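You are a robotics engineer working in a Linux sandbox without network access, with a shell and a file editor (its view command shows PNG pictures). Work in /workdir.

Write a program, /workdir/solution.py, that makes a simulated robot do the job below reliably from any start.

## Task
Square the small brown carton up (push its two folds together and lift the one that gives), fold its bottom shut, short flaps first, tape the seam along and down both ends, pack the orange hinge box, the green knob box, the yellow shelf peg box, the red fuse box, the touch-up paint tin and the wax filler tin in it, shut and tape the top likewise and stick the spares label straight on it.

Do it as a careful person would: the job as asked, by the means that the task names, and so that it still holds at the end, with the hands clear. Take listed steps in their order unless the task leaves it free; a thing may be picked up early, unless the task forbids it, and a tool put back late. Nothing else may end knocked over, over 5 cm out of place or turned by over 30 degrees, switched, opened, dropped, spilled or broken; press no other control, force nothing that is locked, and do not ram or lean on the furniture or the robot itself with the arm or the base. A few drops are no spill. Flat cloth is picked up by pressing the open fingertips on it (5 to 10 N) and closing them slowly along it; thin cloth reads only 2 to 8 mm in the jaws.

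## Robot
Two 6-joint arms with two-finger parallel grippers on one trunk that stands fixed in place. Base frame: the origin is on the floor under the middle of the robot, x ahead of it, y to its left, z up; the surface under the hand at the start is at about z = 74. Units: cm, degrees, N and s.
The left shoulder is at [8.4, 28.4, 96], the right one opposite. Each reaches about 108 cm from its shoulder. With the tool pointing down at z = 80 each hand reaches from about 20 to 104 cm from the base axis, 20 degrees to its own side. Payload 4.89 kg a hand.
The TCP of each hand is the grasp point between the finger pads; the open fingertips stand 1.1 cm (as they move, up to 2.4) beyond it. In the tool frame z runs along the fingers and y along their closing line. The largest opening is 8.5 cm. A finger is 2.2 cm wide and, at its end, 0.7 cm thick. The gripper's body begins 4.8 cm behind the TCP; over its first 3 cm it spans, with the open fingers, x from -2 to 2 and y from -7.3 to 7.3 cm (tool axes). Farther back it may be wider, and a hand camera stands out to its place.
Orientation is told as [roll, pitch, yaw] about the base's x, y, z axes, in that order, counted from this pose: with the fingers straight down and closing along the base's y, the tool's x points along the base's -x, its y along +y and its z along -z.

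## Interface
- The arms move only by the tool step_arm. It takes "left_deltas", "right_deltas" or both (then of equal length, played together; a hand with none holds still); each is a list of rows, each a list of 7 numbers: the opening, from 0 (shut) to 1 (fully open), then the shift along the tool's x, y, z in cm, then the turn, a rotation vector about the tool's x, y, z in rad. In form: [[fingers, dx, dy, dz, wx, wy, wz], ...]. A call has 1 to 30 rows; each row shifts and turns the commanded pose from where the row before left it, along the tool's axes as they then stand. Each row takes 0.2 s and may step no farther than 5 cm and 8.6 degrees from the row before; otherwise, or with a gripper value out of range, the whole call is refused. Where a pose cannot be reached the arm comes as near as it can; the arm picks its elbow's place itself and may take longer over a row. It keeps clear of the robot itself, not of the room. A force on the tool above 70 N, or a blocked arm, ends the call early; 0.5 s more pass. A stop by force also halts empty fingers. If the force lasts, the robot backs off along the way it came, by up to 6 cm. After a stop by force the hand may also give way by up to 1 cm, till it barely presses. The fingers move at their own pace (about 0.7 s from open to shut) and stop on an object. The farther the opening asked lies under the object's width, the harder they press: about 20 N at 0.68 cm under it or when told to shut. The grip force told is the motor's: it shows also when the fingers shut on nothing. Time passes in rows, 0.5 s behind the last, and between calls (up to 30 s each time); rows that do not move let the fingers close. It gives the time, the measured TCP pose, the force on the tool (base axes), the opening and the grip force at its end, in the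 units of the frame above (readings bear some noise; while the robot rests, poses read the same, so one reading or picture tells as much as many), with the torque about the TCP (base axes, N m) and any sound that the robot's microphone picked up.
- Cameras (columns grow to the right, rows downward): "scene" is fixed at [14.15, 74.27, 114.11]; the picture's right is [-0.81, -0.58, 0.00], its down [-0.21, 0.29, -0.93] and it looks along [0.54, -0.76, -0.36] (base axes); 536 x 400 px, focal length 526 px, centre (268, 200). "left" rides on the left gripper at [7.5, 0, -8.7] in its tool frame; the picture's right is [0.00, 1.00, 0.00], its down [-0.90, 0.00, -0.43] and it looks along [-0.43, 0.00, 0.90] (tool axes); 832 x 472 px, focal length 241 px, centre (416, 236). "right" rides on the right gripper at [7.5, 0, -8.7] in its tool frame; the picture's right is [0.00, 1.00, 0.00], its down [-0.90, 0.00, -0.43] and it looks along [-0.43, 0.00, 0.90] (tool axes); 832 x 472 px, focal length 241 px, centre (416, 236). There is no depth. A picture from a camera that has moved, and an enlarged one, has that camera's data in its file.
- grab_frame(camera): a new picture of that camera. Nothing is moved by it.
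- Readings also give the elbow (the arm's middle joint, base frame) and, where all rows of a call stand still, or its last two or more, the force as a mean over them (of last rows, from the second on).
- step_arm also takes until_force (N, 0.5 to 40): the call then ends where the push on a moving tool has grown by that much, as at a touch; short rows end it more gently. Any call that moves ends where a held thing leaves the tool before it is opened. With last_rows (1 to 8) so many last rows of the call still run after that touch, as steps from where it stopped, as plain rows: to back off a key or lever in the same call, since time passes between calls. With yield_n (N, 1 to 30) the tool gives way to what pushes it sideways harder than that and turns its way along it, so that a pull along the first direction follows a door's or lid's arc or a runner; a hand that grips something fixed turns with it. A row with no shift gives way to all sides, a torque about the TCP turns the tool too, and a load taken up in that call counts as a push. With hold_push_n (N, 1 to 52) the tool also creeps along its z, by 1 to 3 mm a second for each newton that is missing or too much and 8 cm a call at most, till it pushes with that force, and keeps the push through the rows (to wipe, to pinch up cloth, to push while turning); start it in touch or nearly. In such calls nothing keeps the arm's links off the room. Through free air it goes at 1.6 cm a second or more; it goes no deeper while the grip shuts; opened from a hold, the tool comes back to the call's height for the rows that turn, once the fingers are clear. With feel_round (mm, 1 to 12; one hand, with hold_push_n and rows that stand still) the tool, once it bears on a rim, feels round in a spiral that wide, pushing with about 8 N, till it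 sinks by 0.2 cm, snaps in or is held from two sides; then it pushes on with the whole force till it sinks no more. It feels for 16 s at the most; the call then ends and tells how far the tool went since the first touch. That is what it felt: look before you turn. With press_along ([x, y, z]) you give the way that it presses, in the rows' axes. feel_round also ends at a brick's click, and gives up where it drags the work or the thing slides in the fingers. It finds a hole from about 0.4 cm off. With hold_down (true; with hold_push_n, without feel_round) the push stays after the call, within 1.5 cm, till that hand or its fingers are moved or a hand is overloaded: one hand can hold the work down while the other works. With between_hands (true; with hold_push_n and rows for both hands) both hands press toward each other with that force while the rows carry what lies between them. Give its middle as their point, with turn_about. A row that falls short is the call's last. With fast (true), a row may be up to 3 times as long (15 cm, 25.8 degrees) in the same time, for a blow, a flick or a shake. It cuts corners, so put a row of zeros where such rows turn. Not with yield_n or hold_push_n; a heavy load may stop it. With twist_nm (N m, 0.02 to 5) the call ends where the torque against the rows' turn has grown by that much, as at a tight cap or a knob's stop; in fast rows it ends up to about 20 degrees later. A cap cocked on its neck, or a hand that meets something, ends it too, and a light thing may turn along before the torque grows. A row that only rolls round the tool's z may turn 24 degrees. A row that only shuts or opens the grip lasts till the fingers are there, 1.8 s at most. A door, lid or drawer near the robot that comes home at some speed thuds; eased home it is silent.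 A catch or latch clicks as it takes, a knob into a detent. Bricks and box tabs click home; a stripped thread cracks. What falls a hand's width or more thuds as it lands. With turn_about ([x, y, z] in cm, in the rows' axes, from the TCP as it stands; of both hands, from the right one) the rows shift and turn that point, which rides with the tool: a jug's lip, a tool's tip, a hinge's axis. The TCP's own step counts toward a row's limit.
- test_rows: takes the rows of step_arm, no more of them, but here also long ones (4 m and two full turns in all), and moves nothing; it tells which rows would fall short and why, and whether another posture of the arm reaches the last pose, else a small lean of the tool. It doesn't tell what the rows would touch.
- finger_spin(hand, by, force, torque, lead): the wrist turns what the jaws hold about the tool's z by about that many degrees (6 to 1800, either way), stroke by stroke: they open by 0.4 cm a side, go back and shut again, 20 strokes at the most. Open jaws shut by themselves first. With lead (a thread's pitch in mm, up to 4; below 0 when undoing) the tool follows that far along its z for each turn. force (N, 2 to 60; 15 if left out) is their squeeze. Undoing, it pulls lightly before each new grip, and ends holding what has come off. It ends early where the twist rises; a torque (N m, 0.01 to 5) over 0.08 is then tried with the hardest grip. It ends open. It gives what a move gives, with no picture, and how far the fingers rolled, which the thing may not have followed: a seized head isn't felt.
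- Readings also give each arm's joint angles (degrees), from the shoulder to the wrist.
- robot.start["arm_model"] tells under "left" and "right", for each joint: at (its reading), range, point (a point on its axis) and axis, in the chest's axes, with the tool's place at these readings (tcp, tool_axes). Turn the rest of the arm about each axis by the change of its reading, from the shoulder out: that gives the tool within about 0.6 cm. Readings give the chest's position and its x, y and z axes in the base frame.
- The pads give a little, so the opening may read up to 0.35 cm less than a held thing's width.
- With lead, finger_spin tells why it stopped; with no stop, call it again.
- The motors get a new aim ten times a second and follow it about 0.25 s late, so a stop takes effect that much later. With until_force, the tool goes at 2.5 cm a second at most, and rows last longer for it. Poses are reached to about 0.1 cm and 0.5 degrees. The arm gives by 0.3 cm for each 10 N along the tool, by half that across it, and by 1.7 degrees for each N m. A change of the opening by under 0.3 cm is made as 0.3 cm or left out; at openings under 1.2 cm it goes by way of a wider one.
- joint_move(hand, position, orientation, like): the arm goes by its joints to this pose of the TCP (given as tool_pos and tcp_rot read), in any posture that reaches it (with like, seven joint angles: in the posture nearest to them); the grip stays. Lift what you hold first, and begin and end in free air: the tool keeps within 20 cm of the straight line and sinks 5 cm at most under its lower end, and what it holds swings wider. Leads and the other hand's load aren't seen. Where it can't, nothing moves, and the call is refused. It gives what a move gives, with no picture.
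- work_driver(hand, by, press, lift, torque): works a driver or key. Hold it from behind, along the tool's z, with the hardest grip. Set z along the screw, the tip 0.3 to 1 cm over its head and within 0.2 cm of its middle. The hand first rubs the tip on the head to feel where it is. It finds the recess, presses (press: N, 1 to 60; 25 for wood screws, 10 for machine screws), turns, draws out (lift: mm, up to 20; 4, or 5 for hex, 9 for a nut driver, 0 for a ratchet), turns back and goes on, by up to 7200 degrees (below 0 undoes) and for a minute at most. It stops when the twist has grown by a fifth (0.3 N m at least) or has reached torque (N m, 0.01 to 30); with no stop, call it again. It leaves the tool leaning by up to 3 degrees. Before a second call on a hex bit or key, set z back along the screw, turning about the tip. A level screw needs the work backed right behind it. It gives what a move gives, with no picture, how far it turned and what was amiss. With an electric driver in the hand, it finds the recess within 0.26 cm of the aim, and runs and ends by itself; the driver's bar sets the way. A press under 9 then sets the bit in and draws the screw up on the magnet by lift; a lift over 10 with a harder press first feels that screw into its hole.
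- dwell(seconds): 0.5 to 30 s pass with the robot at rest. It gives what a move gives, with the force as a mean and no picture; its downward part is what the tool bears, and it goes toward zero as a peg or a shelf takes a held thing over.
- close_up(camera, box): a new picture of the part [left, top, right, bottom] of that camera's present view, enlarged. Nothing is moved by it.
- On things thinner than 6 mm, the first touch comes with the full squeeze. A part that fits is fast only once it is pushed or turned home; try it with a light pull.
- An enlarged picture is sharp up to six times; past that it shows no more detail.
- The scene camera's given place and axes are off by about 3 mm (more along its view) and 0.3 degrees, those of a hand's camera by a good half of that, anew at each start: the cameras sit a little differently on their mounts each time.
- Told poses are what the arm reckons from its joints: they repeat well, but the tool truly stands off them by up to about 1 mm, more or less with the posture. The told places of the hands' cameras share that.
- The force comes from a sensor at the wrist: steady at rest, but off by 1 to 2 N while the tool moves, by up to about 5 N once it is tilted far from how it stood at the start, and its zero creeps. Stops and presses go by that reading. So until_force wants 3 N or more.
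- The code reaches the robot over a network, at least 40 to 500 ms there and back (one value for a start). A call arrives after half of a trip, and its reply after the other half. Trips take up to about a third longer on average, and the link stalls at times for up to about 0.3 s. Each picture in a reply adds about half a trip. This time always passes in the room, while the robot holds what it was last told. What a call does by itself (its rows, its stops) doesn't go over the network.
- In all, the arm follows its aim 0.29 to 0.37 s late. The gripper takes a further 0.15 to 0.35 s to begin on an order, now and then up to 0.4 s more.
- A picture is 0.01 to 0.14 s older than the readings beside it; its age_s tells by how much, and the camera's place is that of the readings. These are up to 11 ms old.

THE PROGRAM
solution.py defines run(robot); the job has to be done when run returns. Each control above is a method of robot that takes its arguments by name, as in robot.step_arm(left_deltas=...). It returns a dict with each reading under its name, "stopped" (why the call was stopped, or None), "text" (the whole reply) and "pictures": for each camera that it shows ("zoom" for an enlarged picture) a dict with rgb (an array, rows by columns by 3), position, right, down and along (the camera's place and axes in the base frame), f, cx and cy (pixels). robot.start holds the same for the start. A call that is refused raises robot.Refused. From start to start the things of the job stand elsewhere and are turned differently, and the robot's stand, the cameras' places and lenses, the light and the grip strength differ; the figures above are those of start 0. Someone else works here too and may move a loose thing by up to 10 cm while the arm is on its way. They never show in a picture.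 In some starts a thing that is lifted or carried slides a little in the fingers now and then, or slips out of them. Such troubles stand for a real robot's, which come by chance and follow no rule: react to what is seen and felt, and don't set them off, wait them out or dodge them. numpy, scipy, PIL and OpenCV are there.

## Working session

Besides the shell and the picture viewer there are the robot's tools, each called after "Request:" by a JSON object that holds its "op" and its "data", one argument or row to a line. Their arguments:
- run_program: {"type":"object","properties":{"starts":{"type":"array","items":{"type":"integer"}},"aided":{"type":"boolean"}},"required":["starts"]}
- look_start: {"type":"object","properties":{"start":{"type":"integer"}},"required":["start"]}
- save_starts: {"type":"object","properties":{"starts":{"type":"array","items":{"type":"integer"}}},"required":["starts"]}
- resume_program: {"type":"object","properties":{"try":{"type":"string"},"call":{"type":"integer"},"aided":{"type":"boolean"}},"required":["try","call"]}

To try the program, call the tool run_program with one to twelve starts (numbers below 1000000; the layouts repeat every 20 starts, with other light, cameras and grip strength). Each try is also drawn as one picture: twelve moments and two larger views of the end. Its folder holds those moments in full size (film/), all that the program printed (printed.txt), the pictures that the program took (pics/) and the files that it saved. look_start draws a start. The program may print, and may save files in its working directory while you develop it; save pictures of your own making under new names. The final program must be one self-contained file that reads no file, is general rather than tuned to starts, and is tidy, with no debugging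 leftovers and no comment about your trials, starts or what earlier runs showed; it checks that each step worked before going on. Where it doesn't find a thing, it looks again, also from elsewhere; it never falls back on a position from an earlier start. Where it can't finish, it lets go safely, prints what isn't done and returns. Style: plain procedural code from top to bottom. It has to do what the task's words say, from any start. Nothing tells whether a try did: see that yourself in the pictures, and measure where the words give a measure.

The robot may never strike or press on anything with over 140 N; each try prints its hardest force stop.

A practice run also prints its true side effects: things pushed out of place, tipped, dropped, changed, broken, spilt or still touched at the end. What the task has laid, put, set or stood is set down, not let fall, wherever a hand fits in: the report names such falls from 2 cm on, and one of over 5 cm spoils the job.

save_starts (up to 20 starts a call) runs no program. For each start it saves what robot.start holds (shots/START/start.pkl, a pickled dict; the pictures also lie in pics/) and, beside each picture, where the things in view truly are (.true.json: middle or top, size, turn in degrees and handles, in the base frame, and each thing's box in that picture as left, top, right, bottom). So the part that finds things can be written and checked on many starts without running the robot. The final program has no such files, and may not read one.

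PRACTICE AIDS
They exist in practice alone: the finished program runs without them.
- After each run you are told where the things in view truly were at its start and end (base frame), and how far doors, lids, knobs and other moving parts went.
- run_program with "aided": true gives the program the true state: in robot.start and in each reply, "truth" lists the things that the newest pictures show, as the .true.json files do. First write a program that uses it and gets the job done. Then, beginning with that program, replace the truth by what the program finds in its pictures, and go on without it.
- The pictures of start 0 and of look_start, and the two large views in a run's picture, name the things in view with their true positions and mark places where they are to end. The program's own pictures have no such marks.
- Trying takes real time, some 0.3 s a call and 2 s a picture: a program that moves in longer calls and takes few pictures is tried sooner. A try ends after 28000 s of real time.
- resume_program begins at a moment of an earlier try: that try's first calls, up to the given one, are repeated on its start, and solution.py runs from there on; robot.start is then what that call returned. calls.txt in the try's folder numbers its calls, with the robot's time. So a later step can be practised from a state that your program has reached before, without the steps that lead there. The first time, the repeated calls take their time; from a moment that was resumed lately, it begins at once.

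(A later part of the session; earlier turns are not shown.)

View /workdir/shots/0/pics/000_scene.png

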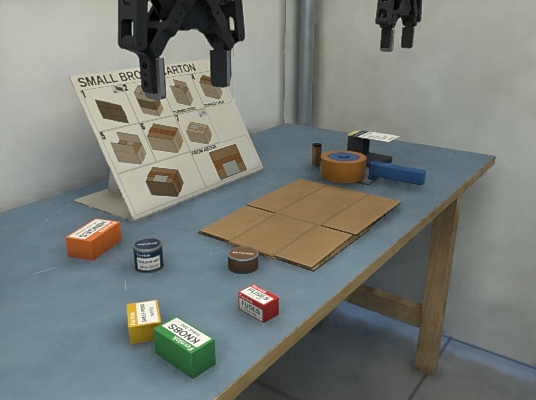

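```bash
cd /workdir; cat > summ.py <<'E'
import json,pickle,glob
for s in range(20):
    T={}
    for c in ['scene','left','right']:
        for t in json.load(open(f'shots/{s}/pics/000_{c}.true.json'))['things']:
            T.setdefault(t['name'],t)
    d=pickle.load(open(f'shots/{s}/start.pkl','rb'))
    print('==',s,'L',d['left_tool_pos'],d['left_tcp_rot'],'R',d['right_tool_pos'],d['right_tcp_rot'],'chest',d['chest position'],'scene',d['pictures']['scene']['position'],d['pictures']['scene']['f'],d['pictures']['left']['f'])
    for n,t in T.items():
        if 'flap' in n: continue
        print('   ',n,t.get('centre',t.get('top')),t.get('size'),t.get('yaw'),t.get('handles',''),t.get('pivot',''),t.get('now',''),t.get('axis',''))
E
python3 summ.py
```

```text
== 0 L [51.06, 36.21, 106.62] [0.0, 0.0, -0.1] R [52.68, -19.02, 106.98] [0.0, 0.0, 0.0] chest [-0.01, 0.02, 95.99] scene [ 14.15  74.27 114.11] 525.8 241.3
    small brown carton [63.5, 0.2, 74.2] [21.0, 10.1, 0.4] -90.0    
    orange hinge box [85.9, 25.4, 75.8] [8.5, 5.0, 3.6] 108.0    
    small brown carton inside [59.0, 0.2, 81.6] [19.8, 13.3] -90.0    
    green knob box [52.3, 38.0, 75.8] [7.0, 3.6, 3.6] -6.0    
    yellow shelf peg box [60.7, 36.8, 75.3] [5.5, 4.0, 2.6] -38.0    
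    red fuse box [51.3, 24.7, 75.4] [5.0, 3.0, 2.8] 172.0    
    touch-up paint tin [73.4, 24.5, 76.0] [4.6, 4.6, 4.0] -132.0    
    wax filler tin [61.2, 15.6, 75.2] [5.0, 5.0, 2.4] 25.0    
    spares label [69.3, -49.5, 81.5] [7.0, 10.5, 0.0] -90.0    
    small brown carton back wall [63.5, -14.2, 75.1] None None  [63.5, -24.7, 74.9] 178.0 [-1.0, 0.0, 0.0]
    blue tape gun [66.4, -35.1, 76.9] [30.7, 12.5, 5.8] 2.0 [[57.1, -37.2, 76.9]]   
== 1 L [54.89, 30.68, 98.13] [0.0, 0.0, 0.0] R [61.62, -17.34, 107.3] [0.0, 0.0, 0.0] chest [0.01, 0.01, 95.98] scene [  8.58 151.01 128.58] 549.5 241.3
    small brown carton [73.5, 0.2, 74.2] [21.0, 10.1, 0.4] -90.0    
    orange hinge box [60.5, 30.3, 75.8] [8.5, 5.0, 3.6] 127.0    
    small brown carton inside [69.0, 0.2, 81.6] [19.8, 13.3] -90.0    
    green knob box [80.8, 37.0, 75.8] [7.0, 3.6, 3.6] 162.0    
    yellow shelf peg box [89.8, 5.6, 75.3] [5.5, 4.0, 2.6] 47.0    
    red fuse box [68.0, 19.1, 75.4] [5.0, 3.0, 2.8] 166.0    
    touch-up paint tin [78.7, 17.1, 76.0] [4.6, 4.6, 4.0] -12.0    
    wax filler tin [90.7, 35.9, 75.2] [5.0, 5.0, 2.4] -136.0    
    spares label [79.2, -49.5, 81.5] [7.0, 10.5, 0.0] -90.0    
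    small brown carton back wall [73.5, -14.3, 75.1] None None  [73.5, -24.8, 74.9] 178.0 [-1.0, 0.0, 0.0]
    blue tape gun [76.3, -35.1, 76.9] [30.7, 12.5, 5.8] 2.0 [[67.1, -37.2, 76.9]]   
    small brown carton left wall [73.5, 3.5, 74.8] None None  [73.5, -3.8, 74.9] 2.0 [-1.0, 0.0, 0.0]
== 2 L [69.63, 32.61, 97.87] [0.0, 0.0, 0.0] R [58.68, -15.17, 100.63] [0.0, 0.0, 0.0] chest [0.0, -0.01, 96.01] scene [  5.65 -70.63 107.14] 475.2 241.3
    small brown carton [71.9, 1.8, 74.2] [21.0, 10.1, 0.4] -70.0    
    orange hinge box [89.6, 24.6, 75.8] [8.5, 5.0, 3.6] -151.0    
    small brown carton inside [67.7, 0.2, 81.6] [19.8, 13.3] -70.0    
    green knob box [75.4, 38.3, 75.8] [7.0, 3.6, 3.6] 37.0    
    yellow shelf peg box [94.3, 7.1, 75.3] [5.5, 4.0, 2.6] -16.0    
    red fuse box [76.7, 23.9, 75.4] [5.0, 3.0, 2.8] 104.0    
    touch-up paint tin [86.2, 34.7, 76.0] [4.6, 4.6, 4.0] 106.0    
    wax filler tin [98.0, 40.1, 75.2] [5.0, 5.0, 2.4] -157.0    
    spares label [83.0, -45.9, 81.5] [7.0, 10.5, 0.0] -104.0    
    small brown carton back wall [76.9, -11.8, 75.1] None None  [80.6, -21.6, 74.9] 178.0 [-0.94, -0.35, 0.0]
    small brown carton left wall [70.8, 4.8, 74.8] None None  [73.3, -2.0, 74.9] 2.0 [-0.94, -0.35, 0.0]
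== 3 L [70.7, 38.83, 97.78] [0.0, 0.0, 0.0] R [68.93, -29.13, 99.86] [0.0, 0.0, 0.0] chest [0.0, -0.01, 95.99] scene [ 17.22  72.68 107.49] 526.1 241.3
    small brown carton [71.9, 0.1, 74.2] [21.0, 10.1, 0.4] -90.0    
    orange hinge box [73.1, 18.4, 75.8] [8.5, 5.0, 3.6] 17.0    
    small brown carton inside [67.5, 0.1, 81.6] [19.8, 13.3] -90.0    
    green knob box [68.4, 28.8, 75.8] [7.0, 3.6, 3.6] -98.0    
    yellow shelf peg box [85.2, 32.7, 75.3] [5.5, 4.0, 2.6] -114.0    
    red fuse box [63.9, 18.2, 75.4] [5.0, 3.0, 2.8] -167.0    
    touch-up paint tin [84.5, 16.4, 76.0] [4.6, 4.6, 4.0] -20.0    
    wax filler tin [97.4, 32.5, 75.2] [5.0, 5.0, 2.4] 23.0    
    spares label [89.5, -52.2, 81.5] [7.0, 10.5, 0.0] -51.0    
    blue tape gun [76.5, -35.8, 76.9] [30.7, 12.5, 5.8] -1.0 [[67.1, -37.4, 76.9]]   
    small brown carton back wall [72.0, -14.4, 75.1] None None  [72.1, -24.9, 74.9] 178.0 [-1.0, -0.01, 0.0]
    label dispenser [90.6, -51.3, 77.7] [8.0, 10.5, 7.5] -51.0    
== 4 L [60.38, 47.23, 105.74] [-0.1, 0.0, 0.0] R [55.97, -3.21, 102.27] [0.0, -0.1, 0.0] chest [-0.02, 0.01, 96.0] scene [  5.59  76.77 111.93] 527.2 241.3
    small brown carton [63.0, 13.5, 74.2] [21.0, 10.1, 0.4] -88.0    
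    orange hinge box [63.0, 45.0, 75.8] [8.5, 5.0, 3.6] 64.0    
    small brown carton inside [58.5, 13.3, 81.6] [19.8, 13.3] -88.0    
    green knob box [73.2, 47.7, 75.8] [7.0, 3.6, 3.6] -26.0    
    yellow shelf peg box [61.6, 30.5, 75.3] [5.5, 4.0, 2.6] -155.0    
    red fuse box [89.6, 20.6, 75.4] [5.0, 3.0, 2.8] 51.0    
    touch-up paint tin [90.5, 36.1, 76.0] [4.6, 4.6, 4.0] 128.0    
    wax filler tin [87.8, 44.3, 75.2] [5.0, 5.0, 2.4] -165.0    
    spares label [74.3, -39.5, 81.5] [7.0, 10.5, 0.0] -90.0    
    small brown carton back wall [63.5, -1.0, 75.1] None None  [63.9, -11.5, 74.9] 178.0 [-1.0, -0.04, 0.0]
    small brown carton left wall [62.9, 16.7, 74.8] None None  [63.1, 9.5, 74.9] 2.0 [-1.0, -0.04, 0.0]
== 5 L [67.22, 44.0, 106.46] [0.0, 0.0, -0.1] R [55.63, -6.77, 101.01] [0.0, 0.0, 0.0] chest [-0.03, -0.01, 96.01] scene [ 28.86  80.98 128.06] 472.6 241.3
    small brown carton [72.7, 13.1, 74.2] [21.0, 10.1, 0.4] -71.0    
    orange hinge box [103.3, 40.7, 75.8] [8.5, 5.0, 3.6] 70.0    
    small brown carton inside [68.5, 11.7, 81.6] [19.8, 13.3] -71.0    
    green knob box [87.3, 49.6, 75.8] [7.0, 3.6, 3.6] -103.0    
    yellow shelf peg box [101.4, 28.6, 75.3] [5.5, 4.0, 2.6] -38.0    
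    red fuse box [87.7, 39.5, 75.4] [5.0, 3.0, 2.8] 60.0    
    touch-up paint tin [88.1, 21.2, 76.0] [4.6, 4.6, 4.0] 104.0    
    wax filler tin [66.6, 44.7, 75.2] [5.0, 5.0, 2.4] 143.0    
    spares label [73.1, -43.2, 81.5] [7.0, 10.5, 0.0] -95.0    
    small brown carton back wall [77.4, -0.7, 75.1] None None  [80.7, -10.6, 74.9] 178.0 [-0.95, -0.32, 0.0]
    small brown carton left wall [71.7, 16.2, 74.8] None None  [74.0, 9.3, 74.9] 2.0 [-0.95, -0.32, 0.0]
    blue tape gun [83.4, -22.5, 76.9] [30.7, 12.5, 5.8] 13.0 [[74.7, -26.3, 76.9]]   
== 6 L [55.4, 58.36, 99.43] [0.0, 0.0, 0.0] R [47.3, 3.4, 106.88] [0.0, 0.0, 0.0] chest [0.01, 0.01, 96.01] scene [ 22.98  97.7  106.21] 525.6 241.3
    small brown carton [67.1, 20.9, 74.2] [21.0, 10.1, 0.4] -77.0    
    orange hinge box [65.2, 51.3, 75.8] [8.5, 5.0, 3.6] 40.0    
    small brown carton inside [62.8, 19.9, 81.6] [19.8, 13.3] -77.0    
    green knob box [87.7, 30.8, 75.8] [7.0, 3.6, 3.6] 20.0    
    yellow shelf peg box [80.5, 43.9, 75.3] [5.5, 4.0, 2.6] -73.0    
    red fuse box [66.7, 36.1, 75.4] [5.0, 3.0, 2.8] -10.0    
    touch-up paint tin [55.9, 44.1, 76.0] [4.6, 4.6, 4.0] -96.0    
    wax filler tin [81.2, 58.7, 75.2] [5.0, 5.0, 2.4] 90.0    
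    spares label [61.5, -30.6, 81.5] [7.0, 10.5, 0.0] -129.0    
    small brown carton back wall [70.3, 6.8, 75.1] None None  [72.6, -3.5, 74.9] 178.0 [-0.98, -0.22, 0.0]
    small brown carton left wall [66.4, 24.1, 74.8] None None  [68.0, 17.0, 74.9] 2.0 [-0.98, -0.22, 0.0]
    blue tape gun [69.2, -16.1, 76.9] [30.7, 12.5, 5.8] 2.0 [[59.9, -18.2, 76.9]]   
== 7 L [59.69, 45.37, 104.09] [0.0, 0.0, -0.1] R [65.6, -7.16, 99.45] [0.0, 0.0, 0.0] chest [-0.01, -0.0, 96.01] scene [  3.98  73.13 132.67] 523.3 241.3
    small brown carton [61.6, 15.7, 74.2] [21.0, 10.1, 0.4] -87.0    
    orange hinge box [52.3, 42.0, 75.8] [8.5, 5.0, 3.6] -4.0    
    small brown carton inside [57.2, 15.5, 81.6] [19.8, 13.3] -87.0    
    green knob box [73.0, 43.8, 75.8] [7.0, 3.6, 3.6] 26.0    
    yellow shelf peg box [82.8, -3.8, 75.3] [5.5, 4.0, 2.6] -104.0    
    red fuse box [68.1, 34.7, 75.4] [5.0, 3.0, 2.8] -1.0    
    touch-up paint tin [84.5, 9.7, 76.0] [4.6, 4.6, 4.0] -86.0    
    wax filler tin [86.3, 36.2, 75.2] [5.0, 5.0, 2.4] -140.0    
    spares label [66.3, -49.1, 81.5] [7.0, 10.5, 0.0] -101.0    
    small brown carton back wall [62.3, 1.2, 75.1] None None  [62.8, -9.3, 74.9] 178.0 [-1.0, -0.05, 0.0]
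    blue tape gun [72.6, -32.9, 76.9] [30.7, 12.5, 5.8] -6.0 [[63.1, -33.7, 76.9]]   
    small brown carton left wall [61.5, 19.0, 74.8] None None  [61.8, 11.7, 74.9] 2.0 [-1.0, -0.05, 0.0]
== 8 L [52.61, 32.03, 98.88] [0.0, 0.0, -0.1] R [54.84, -11.34, 104.78] [0.0, 0.2, -0.3] chest [-0.0, -0.0, 95.99] scene [  4.82  66.65 125.94] 549.5 241.3
    small brown carton [61.6, 12.3, 74.2] [21.0, 10.1, 0.4] -70.0    
    orange hinge box [83.7, 29.5, 75.8] [8.5, 5.0, 3.6] -4.0    
    small brown carton inside [57.4, 10.8, 81.6] [19.8, 13.3] -70.0    
    green knob box [72.1, 40.7, 75.8] [7.0, 3.6, 3.6] -144.0    
    yellow shelf peg box [73.3, 31.9, 75.3] [5.5, 4.0, 2.6] 74.0    
    red fuse box [78.5, 18.7, 75.4] [5.0, 3.0, 2.8] 141.0    
    touch-up paint tin [92.0, 39.8, 76.0] [4.6, 4.6, 4.0] 67.0    
    wax filler tin [61.3, 35.8, 75.2] [5.0, 5.0, 2.4] 28.0    
    spares label [72.8, -48.5, 81.5] [7.0, 10.5, 0.0] -118.0    
    small brown carton left wall [60.4, 15.4, 74.8] None None  [62.9, 8.6, 74.9] 2.0 [-0.94, -0.34, 0.0]
    small brown carton back wall [66.6, -1.3, 75.1] None None  [70.2, -11.2, 74.9] 178.0 [-0.94, -0.34, 0.0]
== 9 L [52.88, 34.24, 98.33] [0.0, 0.1, -0.1] R [55.57, -7.22, 103.55] [0.1, -0.2, 0.1] chest [0.0, -0.0, 96.0] scene [-11.14 103.39 120.41] 549.5 241.3
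    small brown carton [68.5, 10.2, 74.2] [21.0, 10.1, 0.4] -90.0    
    orange hinge box [60.4, 40.9, 75.8] [8.5, 5.0, 3.6] -101.0    
    small brown carton inside [64.0, 10.2, 81.6] [19.8, 13.3] -90.0    
    green knob box [89.0, 30.9, 75.8] [7.0, 3.6, 3.6] -44.0    
    yellow shelf peg box [55.1, 26.2, 75.3] [5.5, 4.0, 2.6] -156.0    
    red fuse box [73.9, 25.6, 75.4] [5.0, 3.0, 2.8] 44.0    
    touch-up paint tin [74.0, 43.2, 76.0] [4.6, 4.6, 4.0] -168.0    
    wax filler tin [75.6, 35.8, 75.2] [5.0, 5.0, 2.4] 65.0    
    spares label [74.2, -39.5, 81.5] [7.0, 10.5, 0.0] -90.0    
    small brown carton back wall [68.5, -4.3, 75.1] None None  [68.5, -14.8, 74.9] 178.0 [-1.0, 0.0, 0.0]
    small brown carton left wall [68.5, 13.5, 74.8] None None  [68.5, 6.2, 74.9] 2.0 [-1.0, 0.0, 0.0]
== 10 L [64.77, 45.28, 108.3] [0.0, 0.0, 0.0] R [55.07, -10.57, 104.33] [0.0, 0.0, -0.1] chest [-0.01, 0.02, 96.0] scene [  6.19  95.56 118.55] 549.5 241.3
    small brown carton [63.9, 11.9, 74.2] [21.0, 10.1, 0.4] -87.0    
    orange hinge box [53.5, 41.4, 75.8] [8.5, 5.0, 3.6] 161.0    
    small brown carton inside [59.5, 11.6, 81.6] [19.8, 13.3] -87.0    
    green knob box [75.7, 40.5, 75.8] [7.0, 3.6, 3.6] -26.0    
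    yellow shelf peg box [66.4, 39.9, 75.3] [5.5, 4.0, 2.6] -136.0    
    red fuse box [82.3, 21.9, 75.4] [5.0, 3.0, 2.8] 40.0    
    touch-up paint tin [81.6, 14.8, 76.0] [4.6, 4.6, 4.0] 179.0    
    wax filler tin [72.2, 58.0, 75.2] [5.0, 5.0, 2.4] -155.0    
    spares label [79.8, -38.1, 81.5] [7.0, 10.5, 0.0] -85.0    
    small brown carton back wall [64.8, -2.6, 75.1] None None  [65.4, -13.0, 74.9] 178.0 [-1.0, -0.06, 0.0]
    blue tape gun [68.3, -23.4, 76.9] [30.7, 12.5, 5.8] 0.0 [[59.0, -25.2, 76.9]]   
    small brown carton left wall [63.7, 15.2, 74.8] None None  [64.2, 7.9, 74.9] 2.0 [-1.0, -0.06, 0.0]
== 11 L [65.02, 44.34, 107.84] [0.0, 0.0, -0.2] R [64.1, -19.71, 103.9] [0.0, 0.0, 0.0] chest [0.03, -0.0, 95.99] scene [ 69.76  89.37 126.63] 481.3 241.3
    small brown carton [72.1, 3.6, 74.2] [21.0, 10.1, 0.4] -83.0    
    orange hinge box [69.3, 29.6, 75.8] [8.5, 5.0, 3.6] -65.0    
    small brown carton inside [67.7, 3.1, 81.6] [19.8, 13.3] -83.0    
    green knob box [87.6, 36.4, 75.8] [7.0, 3.6, 3.6] -102.0    
    yellow shelf peg box [79.6, 38.3, 75.3] [5.5, 4.0, 2.6] 142.0    
    red fuse box [98.0, 27.5, 75.4] [5.0, 3.0, 2.8] 36.0    
    touch-up paint tin [88.8, 22.5, 76.0] [4.6, 4.6, 4.0] -40.0    
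    wax filler tin [98.6, 17.3, 75.2] [5.0, 5.0, 2.4] -92.0    
    spares label [93.6, -47.8, 81.5] [7.0, 10.5, 0.0] -75.0    
    small brown carton back wall [73.8, -10.8, 75.1] None None  [75.0, -21.2, 74.9] 178.0 [-0.99, -0.12, 0.0]
    blue tape gun [84.6, -31.7, 76.9] [30.7, 12.5, 5.8] -6.0 [[75.1, -32.4, 76.9]]   
    small brown carton left wall [71.7, 6.9, 74.8] None None  [72.6, -0.3, 74.9] 2.0 [-0.99, -0.12, 0.0]
== 12 L [54.21, 31.72, 106.1] [0.0, 0.0, -0.1] R [62.9, -15.73, 102.27] [0.0, 0.0, 0.0] chest [-0.01, -0.0, 95.99] scene [  0.54 114.19 137.46] 549.5 241.3
    small brown carton [60.5, 1.1, 74.2] [21.0, 10.1, 0.4] -105.0    
    orange hinge box [58.0, 44.4, 75.8] [8.5, 5.0, 3.6] 56.0    
    small brown carton inside [56.2, 2.3, 81.6] [19.8, 13.3] -105.0    
    green knob box [78.7, 26.2, 75.8] [7.0, 3.6, 3.6] -70.0    
    yellow shelf peg box [75.6, 36.0, 75.3] [5.5, 4.0, 2.6] -41.0    
    red fuse box [65.7, 22.1, 75.4] [5.0, 3.0, 2.8] 33.0    
    touch-up paint tin [81.9, 10.3, 76.0] [4.6, 4.6, 4.0] -94.0    
    wax filler tin [62.3, 31.2, 75.2] [5.0, 5.0, 2.4] 149.0    
    spares label [81.1, -45.9, 81.5] [7.0, 10.5, 0.0] -69.0    
    small brown carton back wall [56.7, -12.9, 75.1] None None  [53.9, -23.0, 74.9] 178.0 [-0.96, 0.27, 0.0]
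    blue tape gun [70.3, -28.4, 76.9] [30.7, 12.5, 5.8] 0.0 [[60.9, -30.2, 76.9]]   
== 13 L [55.19, 50.52, 104.91] [0.0, -0.1, 0.0] R [63.57, -14.01, 99.63] [0.0, 0.0, 0.0] chest [0.01, 0.01, 95.99] scene [-19.63  94.86 139.64] 549.5 241.3
    small brown carton [75.7, 15.8, 74.2] [21.0, 10.1, 0.4] -64.0    
    orange hinge box [92.5, 55.6, 75.8] [8.5, 5.0, 3.6] -13.0    
    small brown carton inside [71.7, 13.9, 81.6] [19.8, 13.3] -64.0    
    green knob box [78.0, 38.7, 75.8] [7.0, 3.6, 3.6] -25.0    
    yellow shelf peg box [93.4, 21.1, 75.3] [5.5, 4.0, 2.6] -13.0    
    red fuse box [92.7, 29.6, 75.4] [5.0, 3.0, 2.8] -66.0    
    touch-up paint tin [65.8, 32.4, 76.0] [4.6, 4.6, 4.0] -48.0    
    wax filler tin [90.1, 46.5, 75.2] [5.0, 5.0, 2.4] -169.0    
    spares label [94.5, -33.6, 81.5] [7.0, 10.5, 0.0] -100.0    
    blue tape gun [79.6, -18.5, 76.9] [30.7, 12.5, 5.8] -9.0 [[70.1, -18.7, 76.9]]   
    small brown carton back wall [82.1, 2.8, 75.1] None None  [86.7, -6.6, 74.9] 178.0 [-0.9, -0.44, 0.0]
    small brown carton left wall [74.2, 18.8, 74.8] None None  [77.4, 12.2, 74.9] 2.0 [-0.9, -0.44, 0.0]
== 14 L [47.26, 42.16, 102.23] [0.0, 0.0, 0.0] R [62.79, -10.04, 100.58] [0.1, 0.1, 0.0] chest [-0.01, -0.0, 96.01] scene [ 21.88  90.67 124.29] 519.1 241.3
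    small brown carton [68.5, 19.4, 74.2] [21.0, 10.1, 0.4] -75.0    
    orange hinge box [92.6, 39.8, 75.8] [8.5, 5.0, 3.6] -120.0    
    small brown carton inside [64.2, 18.2, 81.6] [19.8, 13.3] -75.0    
    green knob box [75.1, 46.4, 75.8] [7.0, 3.6, 3.6] 102.0    
    yellow shelf peg box [68.5, 38.7, 75.3] [5.5, 4.0, 2.6] 5.0    
    red fuse box [89.1, 22.3, 75.4] [5.0, 3.0, 2.8] 97.0    
    touch-up paint tin [81.3, 37.6, 76.0] [4.6, 4.6, 4.0] -142.0    
    wax filler tin [88.2, 55.5, 75.2] [5.0, 5.0, 2.4] 39.0    
    spares label [66.3, -30.7, 81.5] [7.0, 10.5, 0.0] -103.0    
    blue tape gun [74.1, -15.3, 76.9] [30.7, 12.5, 5.8] 3.0 [[64.8, -17.5, 76.9]]   
    small brown carton back wall [72.2, 5.4, 75.1] None None  [75.0, -4.7, 74.9] 178.0 [-0.97, -0.26, 0.0]
    label dispenser [67.7, -31.1, 77.7] [8.0, 10.5, 7.5] -103.0    
== 15 L [56.65, 50.16, 101.81] [0.0, 0.0, 0.2] R [60.0, -6.29, 104.47] [0.0, 0.0, 0.0] chest [0.01, 0.01, 95.99] scene [ 22.23 130.42 131.96] 549.5 241.3
    small brown carton [79.6, 13.4, 74.2] [21.0, 10.1, 0.4] -105.0    
    orange hinge box [77.4, 58.9, 75.8] [8.5, 5.0, 3.6] 129.0    
    small brown carton inside [75.3, 14.5, 81.6] [19.8, 13.3] -105.0    
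    green knob box [85.3, 44.8, 75.8] [7.0, 3.6, 3.6] 113.0    
    yellow shelf peg box [91.5, 34.7, 75.3] [5.5, 4.0, 2.6] 86.0    
    red fuse box [99.2, 44.5, 75.4] [5.0, 3.0, 2.8] 85.0    
    touch-up paint tin [93.6, 55.7, 76.0] [4.6, 4.6, 4.0] 7.0    
    wax filler tin [77.2, 35.8, 75.2] [5.0, 5.0, 2.4] -39.0    
    spares label [76.8, -34.4, 81.5] [7.0, 10.5, 0.0] -76.0    
    small brown carton back wall [75.7, -0.6, 75.1] None None  [72.9, -10.7, 74.9] 178.0 [-0.96, 0.27, 0.0]
    blue tape gun [86.1, -19.0, 76.9] [30.7, 12.5, 5.8] 5.0 [[76.9, -21.5, 76.9]]   
== 16 L [47.98, 43.44, 98.85] [0.0, -0.1, 0.0] R [56.05, -0.41, 108.47] [0.1, 0.0, -0.1] chest [0.0, 0.0, 96.01] scene [-25.78 106.72 121.5 ] 549.5 241.3
    small brown carton [75.6, 22.5, 74.2] [21.0, 10.1, 0.4] -88.0    
    orange hinge box [63.8, 60.0, 75.8] [8.5, 5.0, 3.6] 153.0    
    small brown carton inside [71.1, 22.4, 81.6] [19.8, 13.3] -88.0    
    green knob box [79.9, 39.6, 75.8] [7.0, 3.6, 3.6] 65.0    
    yellow shelf peg box [63.0, 48.0, 75.3] [5.5, 4.0, 2.6] -162.0    
    red fuse box [93.0, 19.8, 75.4] [5.0, 3.0, 2.8] 149.0    
    touch-up paint tin [68.0, 38.5, 76.0] [4.6, 4.6, 4.0] -4.0    
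    wax filler tin [82.3, 53.0, 75.2] [5.0, 5.0, 2.4] 58.0    
    spares label [75.5, -29.0, 81.5] [7.0, 10.5, 0.0] -118.0    
    small brown carton back wall [76.2, 8.1, 75.1] None None  [76.7, -2.4, 74.9] 178.0 [-1.0, -0.04, 0.0]
    blue tape gun [76.2, -11.9, 76.9] [30.7, 12.5, 5.8] 0.0 [[66.8, -13.6, 76.9]]   
    small brown carton left wall [75.5, 25.8, 74.8] None None  [75.8, 18.6, 74.9] 2.0 [-1.0, -0.04, 0.0]
== 17 L [52.54, 41.79, 102.11] [0.0, 0.0, 0.0] R [55.35, -8.94, 97.58] [0.1, 0.0, 0.1] chest [-0.01, 0.02, 96.02] scene [ 13.26  87.02 127.72] 539.2 241.3
    small brown carton [74.6, 11.3, 74.2] [21.0, 10.1, 0.4] -93.0    
    orange hinge box [59.4, 34.6, 75.8] [8.5, 5.0, 3.6] -135.0    
    small brown carton inside [70.2, 11.5, 81.6] [19.8, 13.3] -93.0    
    green knob box [56.2, 51.4, 75.8] [7.0, 3.6, 3.6] -60.0    
    yellow shelf peg box [80.4, 45.7, 75.3] [5.5, 4.0, 2.6] -167.0    
    red fuse box [72.5, 28.2, 75.4] [5.0, 3.0, 2.8] -29.0    
    touch-up paint tin [80.1, 58.2, 76.0] [4.6, 4.6, 4.0] 41.0    
    wax filler tin [84.5, 36.1, 75.2] [5.0, 5.0, 2.4] -127.0    
    spares label [74.6, -36.1, 81.5] [7.0, 10.5, 0.0] -83.0    
    small brown carton back wall [73.9, -3.2, 75.1] None None  [73.4, -13.7, 74.9] 178.0 [-1.0, 0.05, 0.0]
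    blue tape gun [71.4, -19.8, 76.9] [30.7, 12.5, 5.8] -14.0 [[61.9, -19.3, 76.9]]   
== 18 L [51.36, 49.77, 104.78] [0.0, 0.0, 0.0] R [55.93, 1.92, 105.15] [0.0, 0.2, -0.2] chest [-0.0, -0.02, 96.0] scene [ 25.62  93.9  123.71] 549.5 241.3
    small brown carton [71.0, 18.4, 74.2] [21.0, 10.1, 0.4] -124.0    
    orange hinge box [67.4, 49.8, 75.8] [8.5, 5.0, 3.6] -93.0    
    small brown carton inside [67.3, 20.9, 81.6] [19.8, 13.3] -124.0    
    green knob box [75.6, 35.6, 75.8] [7.0, 3.6, 3.6] -49.0    
    yellow shelf peg box [58.4, 48.6, 75.3] [5.5, 4.0, 2.6] -100.0    
    red fuse box [66.2, 37.6, 75.4] [5.0, 3.0, 2.8] 173.0    
    touch-up paint tin [86.3, 33.4, 76.0] [4.6, 4.6, 4.0] 158.0    
    wax filler tin [55.4, 31.8, 75.2] [5.0, 5.0, 2.4] 23.0    
    spares label [74.1, -30.7, 81.5] [7.0, 10.5, 0.0] -111.0    
    small brown carton back wall [62.9, 6.4, 75.1] None None  [57.0, -2.3, 74.9] 178.0 [-0.83, 0.56, 0.0]
    blue tape gun [72.5, -16.8, 76.9] [30.7, 12.5, 5.8] 3.0 [[63.2, -19.1, 76.9]]   
    small brown carton left wall [72.8, 21.1, 74.8] None None  [68.8, 15.1, 74.9] 2.0 [-0.83, 0.56, 0.0]
== 19 L [61.7, 46.22, 103.46] [0.0, 0.0, 0.0] R [55.52, -7.63, 105.4] [0.1, -0.1, 0.0] chest [0.01, -0.02, 96.0] scene [ 24.45  85.62 130.6 ] 523.8 241.3
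    small brown carton [69.7, 14.7, 74.2] [21.0, 10.1, 0.4] -72.0    
    orange hinge box [59.9, 45.1, 75.8] [8.5, 5.0, 3.6] -50.0    
    small brown carton inside [65.4, 13.3, 81.6] [19.8, 13.3] -72.0    
    green knob box [79.2, 44.8, 75.8] [7.0, 3.6, 3.6] 121.0    
    yellow shelf peg box [80.9, 32.7, 75.3] [5.5, 4.0, 2.6] -172.0    
    red fuse box [70.7, 36.8, 75.4] [5.0, 3.0, 2.8] 51.0    
    touch-up paint tin [85.0, 21.8, 76.0] [4.6, 4.6, 4.0] -149.0    
    wax filler tin [62.0, 35.4, 75.2] [5.0, 5.0, 2.4] -24.0    
    spares label [82.4, -34.4, 81.5] [7.0, 10.5, 0.0] -111.0    
    blue tape gun [72.9, -17.3, 76.9] [30.7, 12.5, 5.8] 13.0 [[64.1, -21.0, 76.9]]   
    small brown carton back wall [74.1, 0.9, 75.1] None None  [77.3, -9.1, 74.9] 178.0 [-0.95, -0.31, 0.0]
    small brown carton left wall [68.7, 17.8, 74.8] None None  [70.9, 10.9, 74.9] 2.0 [-0.95, -0.31, 0.0]
```

```bash
cd /workdir; mkdir -p v; python3 -c "
from PIL import Image
for k in range(2):
    W=Image.new('RGB',(536*4,400*3))
    for i in range(12):
        s=k*12+i
        if s<20: W.paste(Image.open(f'shots/{s}/pics/000_scene.png'),((i%4)*536,(i//4)*400))
    W.save(f'v/scenes{k}.png')
"
```

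```text
(no output)
```

View /workdir/v/scenes0.png

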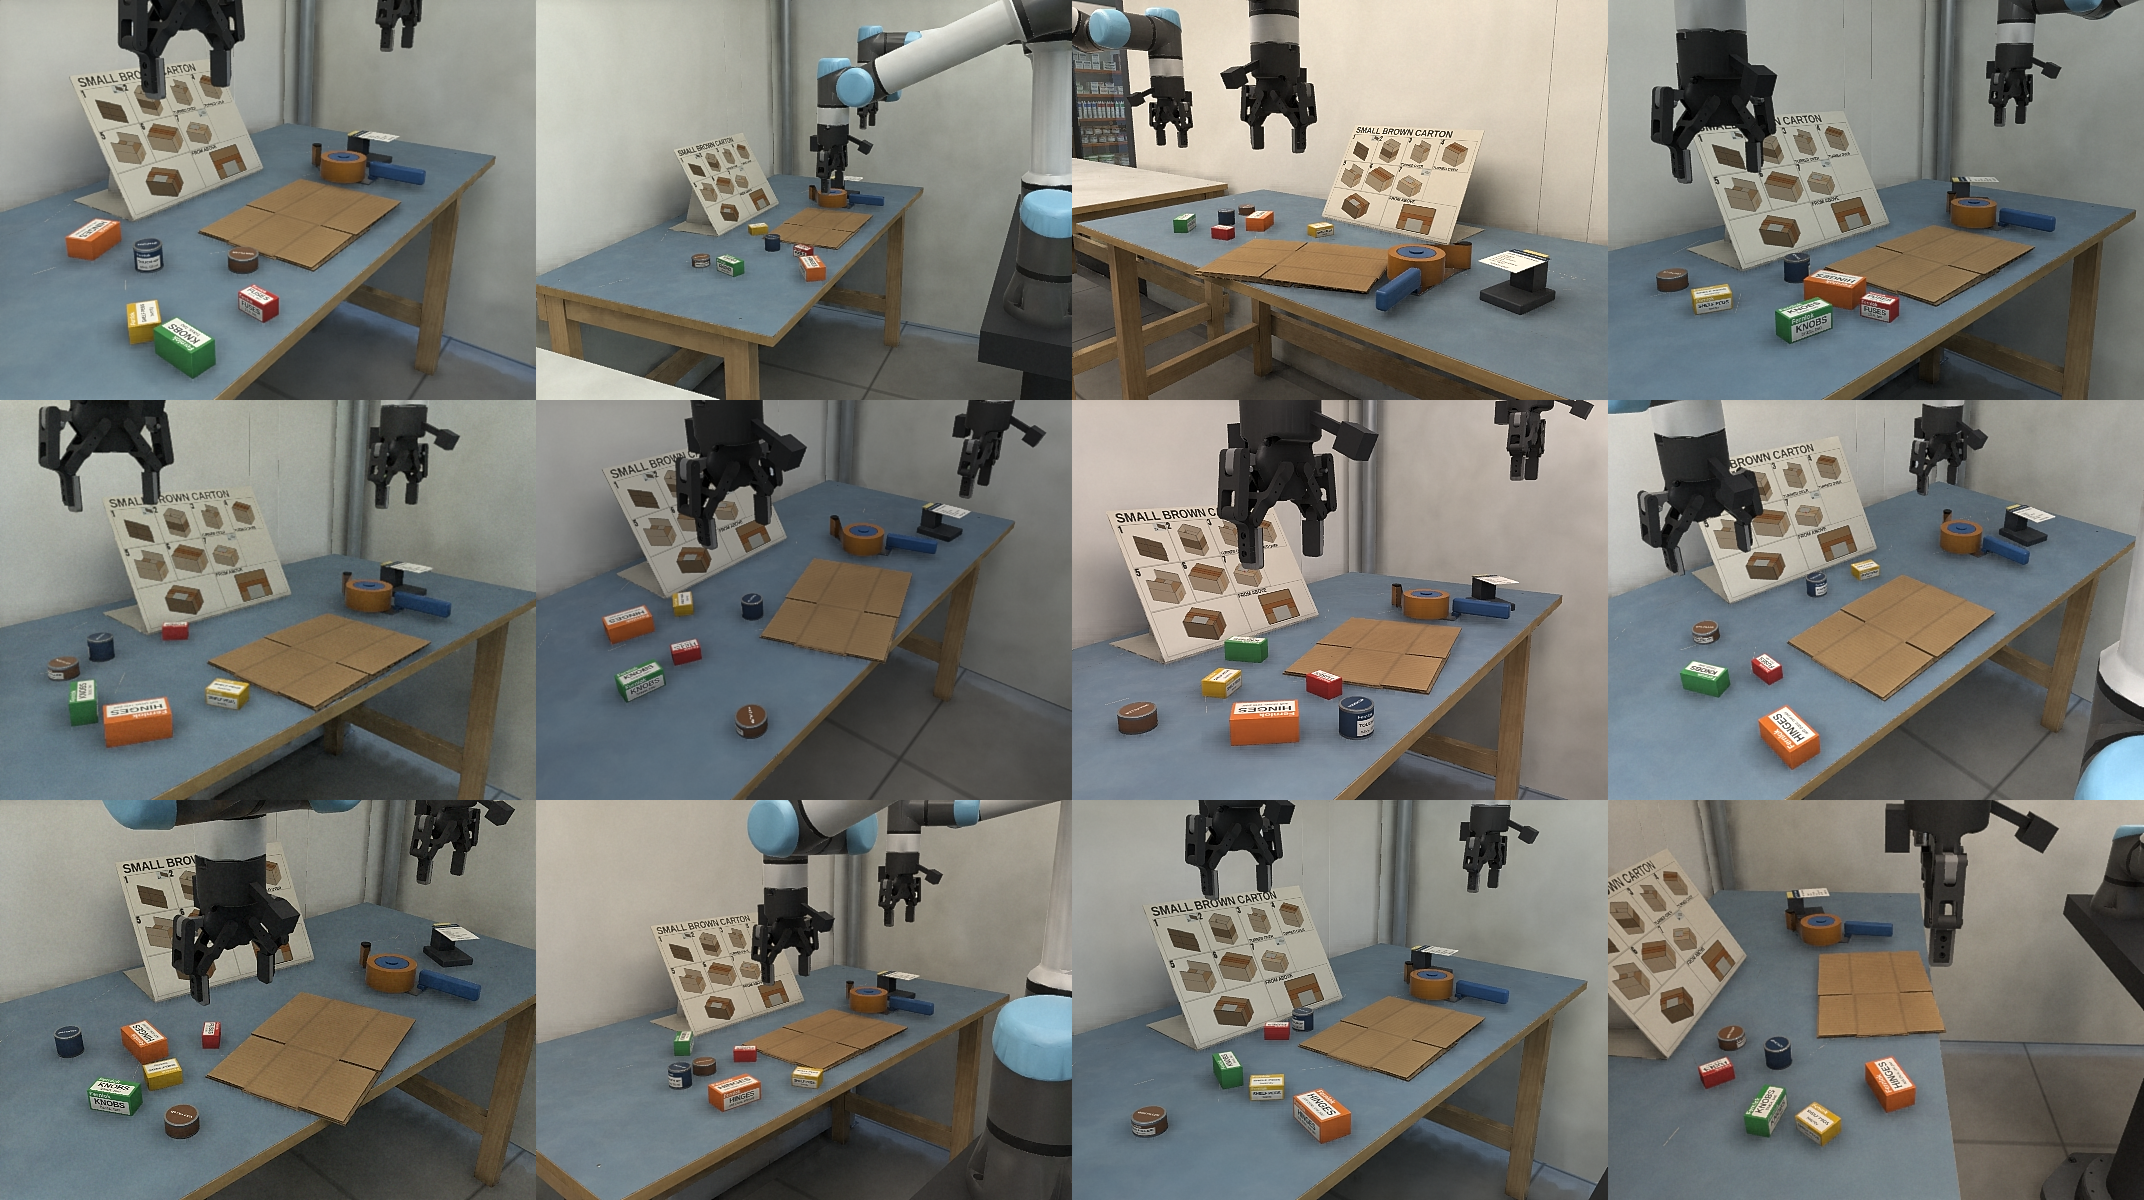

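View /workdir/v/scenes1.png

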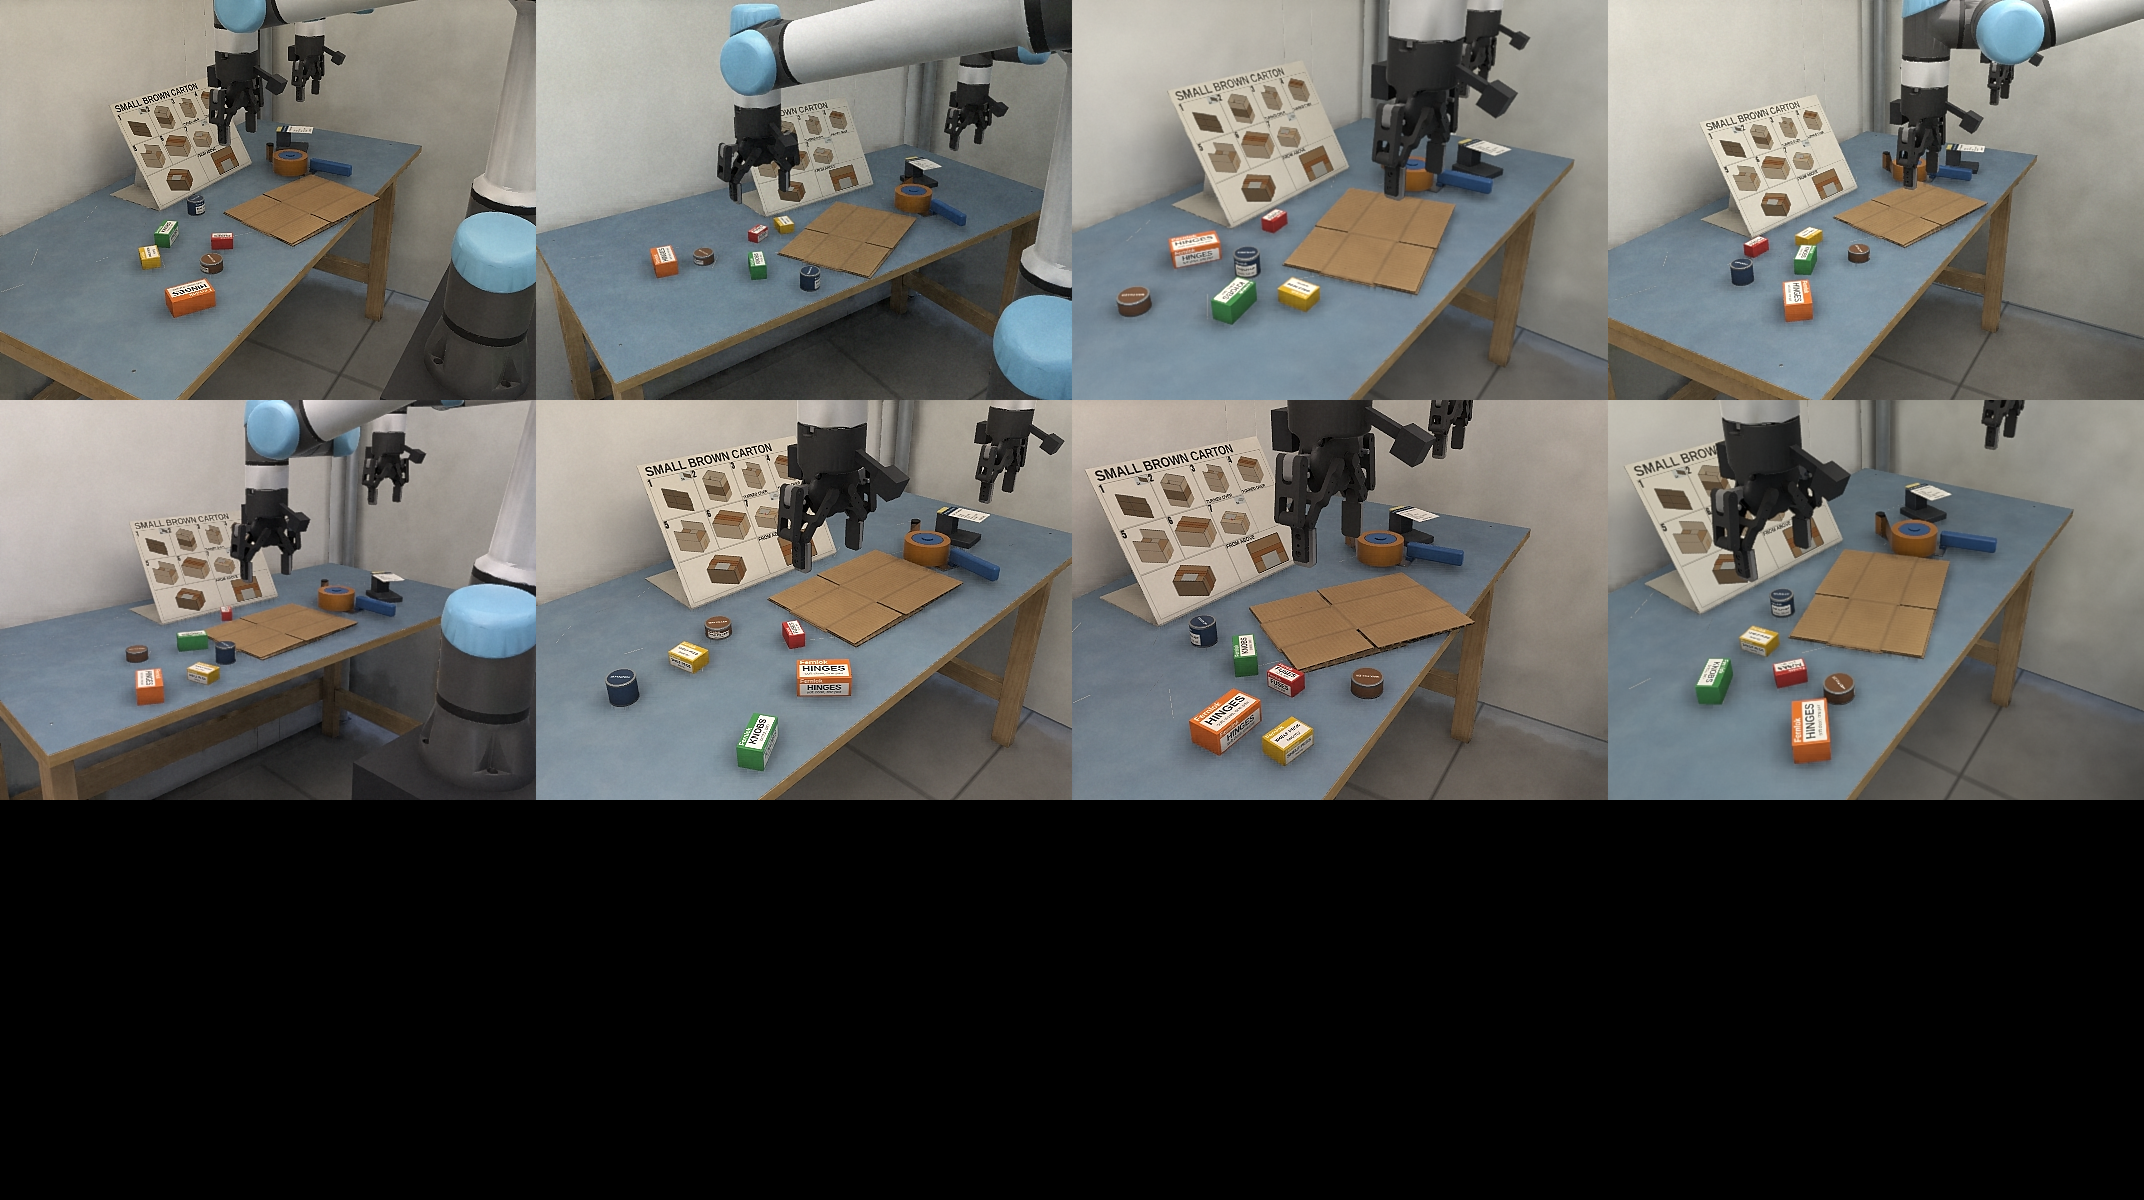

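```bash
cd /workdir; cat > solution.py <<'E'
import numpy as np, json
from scipy.spatial.transform import Rotation as Rot
from PIL import Image
R0=np.diag([-1.,1,-1])
def ori(r): return Rot.from_euler('xyz',r,degrees=True).as_matrix()@R0
def run(robot):
    print(json.dumps(robot.start['truth']))
    def save(r,n,c='zoom'):
        Image.fromarray(r['pictures'][c]['rgb']).save(n+'.png')
    save(robot.close_up(camera='scene',box=[60,50,280,230]),'poster')
    save(robot.close_up(camera='scene',box=[300,110,440,200]),'gun_scene')
    save(robot.close_up(camera='scene',box=[190,160,410,290]),'carton_scene')
    save(robot.close_up(camera='right',box=[180,140,400,320]),'gun_right')
    r=robot.joint_move(hand='right',position=[72,-8,110],orientation=[0,-35,0])
    print(r['text'])
    save(robot.grab_frame(camera='right'),'p1','right')
    save(robot.close_up(camera='right',box=[250,100,600,350]),'p1z')
    r=robot.joint_move(hand='right',position=[66,-35,92],orientation=[0,0,0])
    save(robot.grab_frame(camera='right'),'p2','right')
    save(robot.close_up(camera='right',box=[250,100,600,350]),'p2z')
    r=robot.joint_move(hand='right',position=[66,-48,92],orientation=[0,0,0])
    save(robot.grab_frame(camera='right'),'p3','right')
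    save(robot.close_up(camera='right',box=[300,100,600,350]),'p3z')
E
```

```text
(no output)
```

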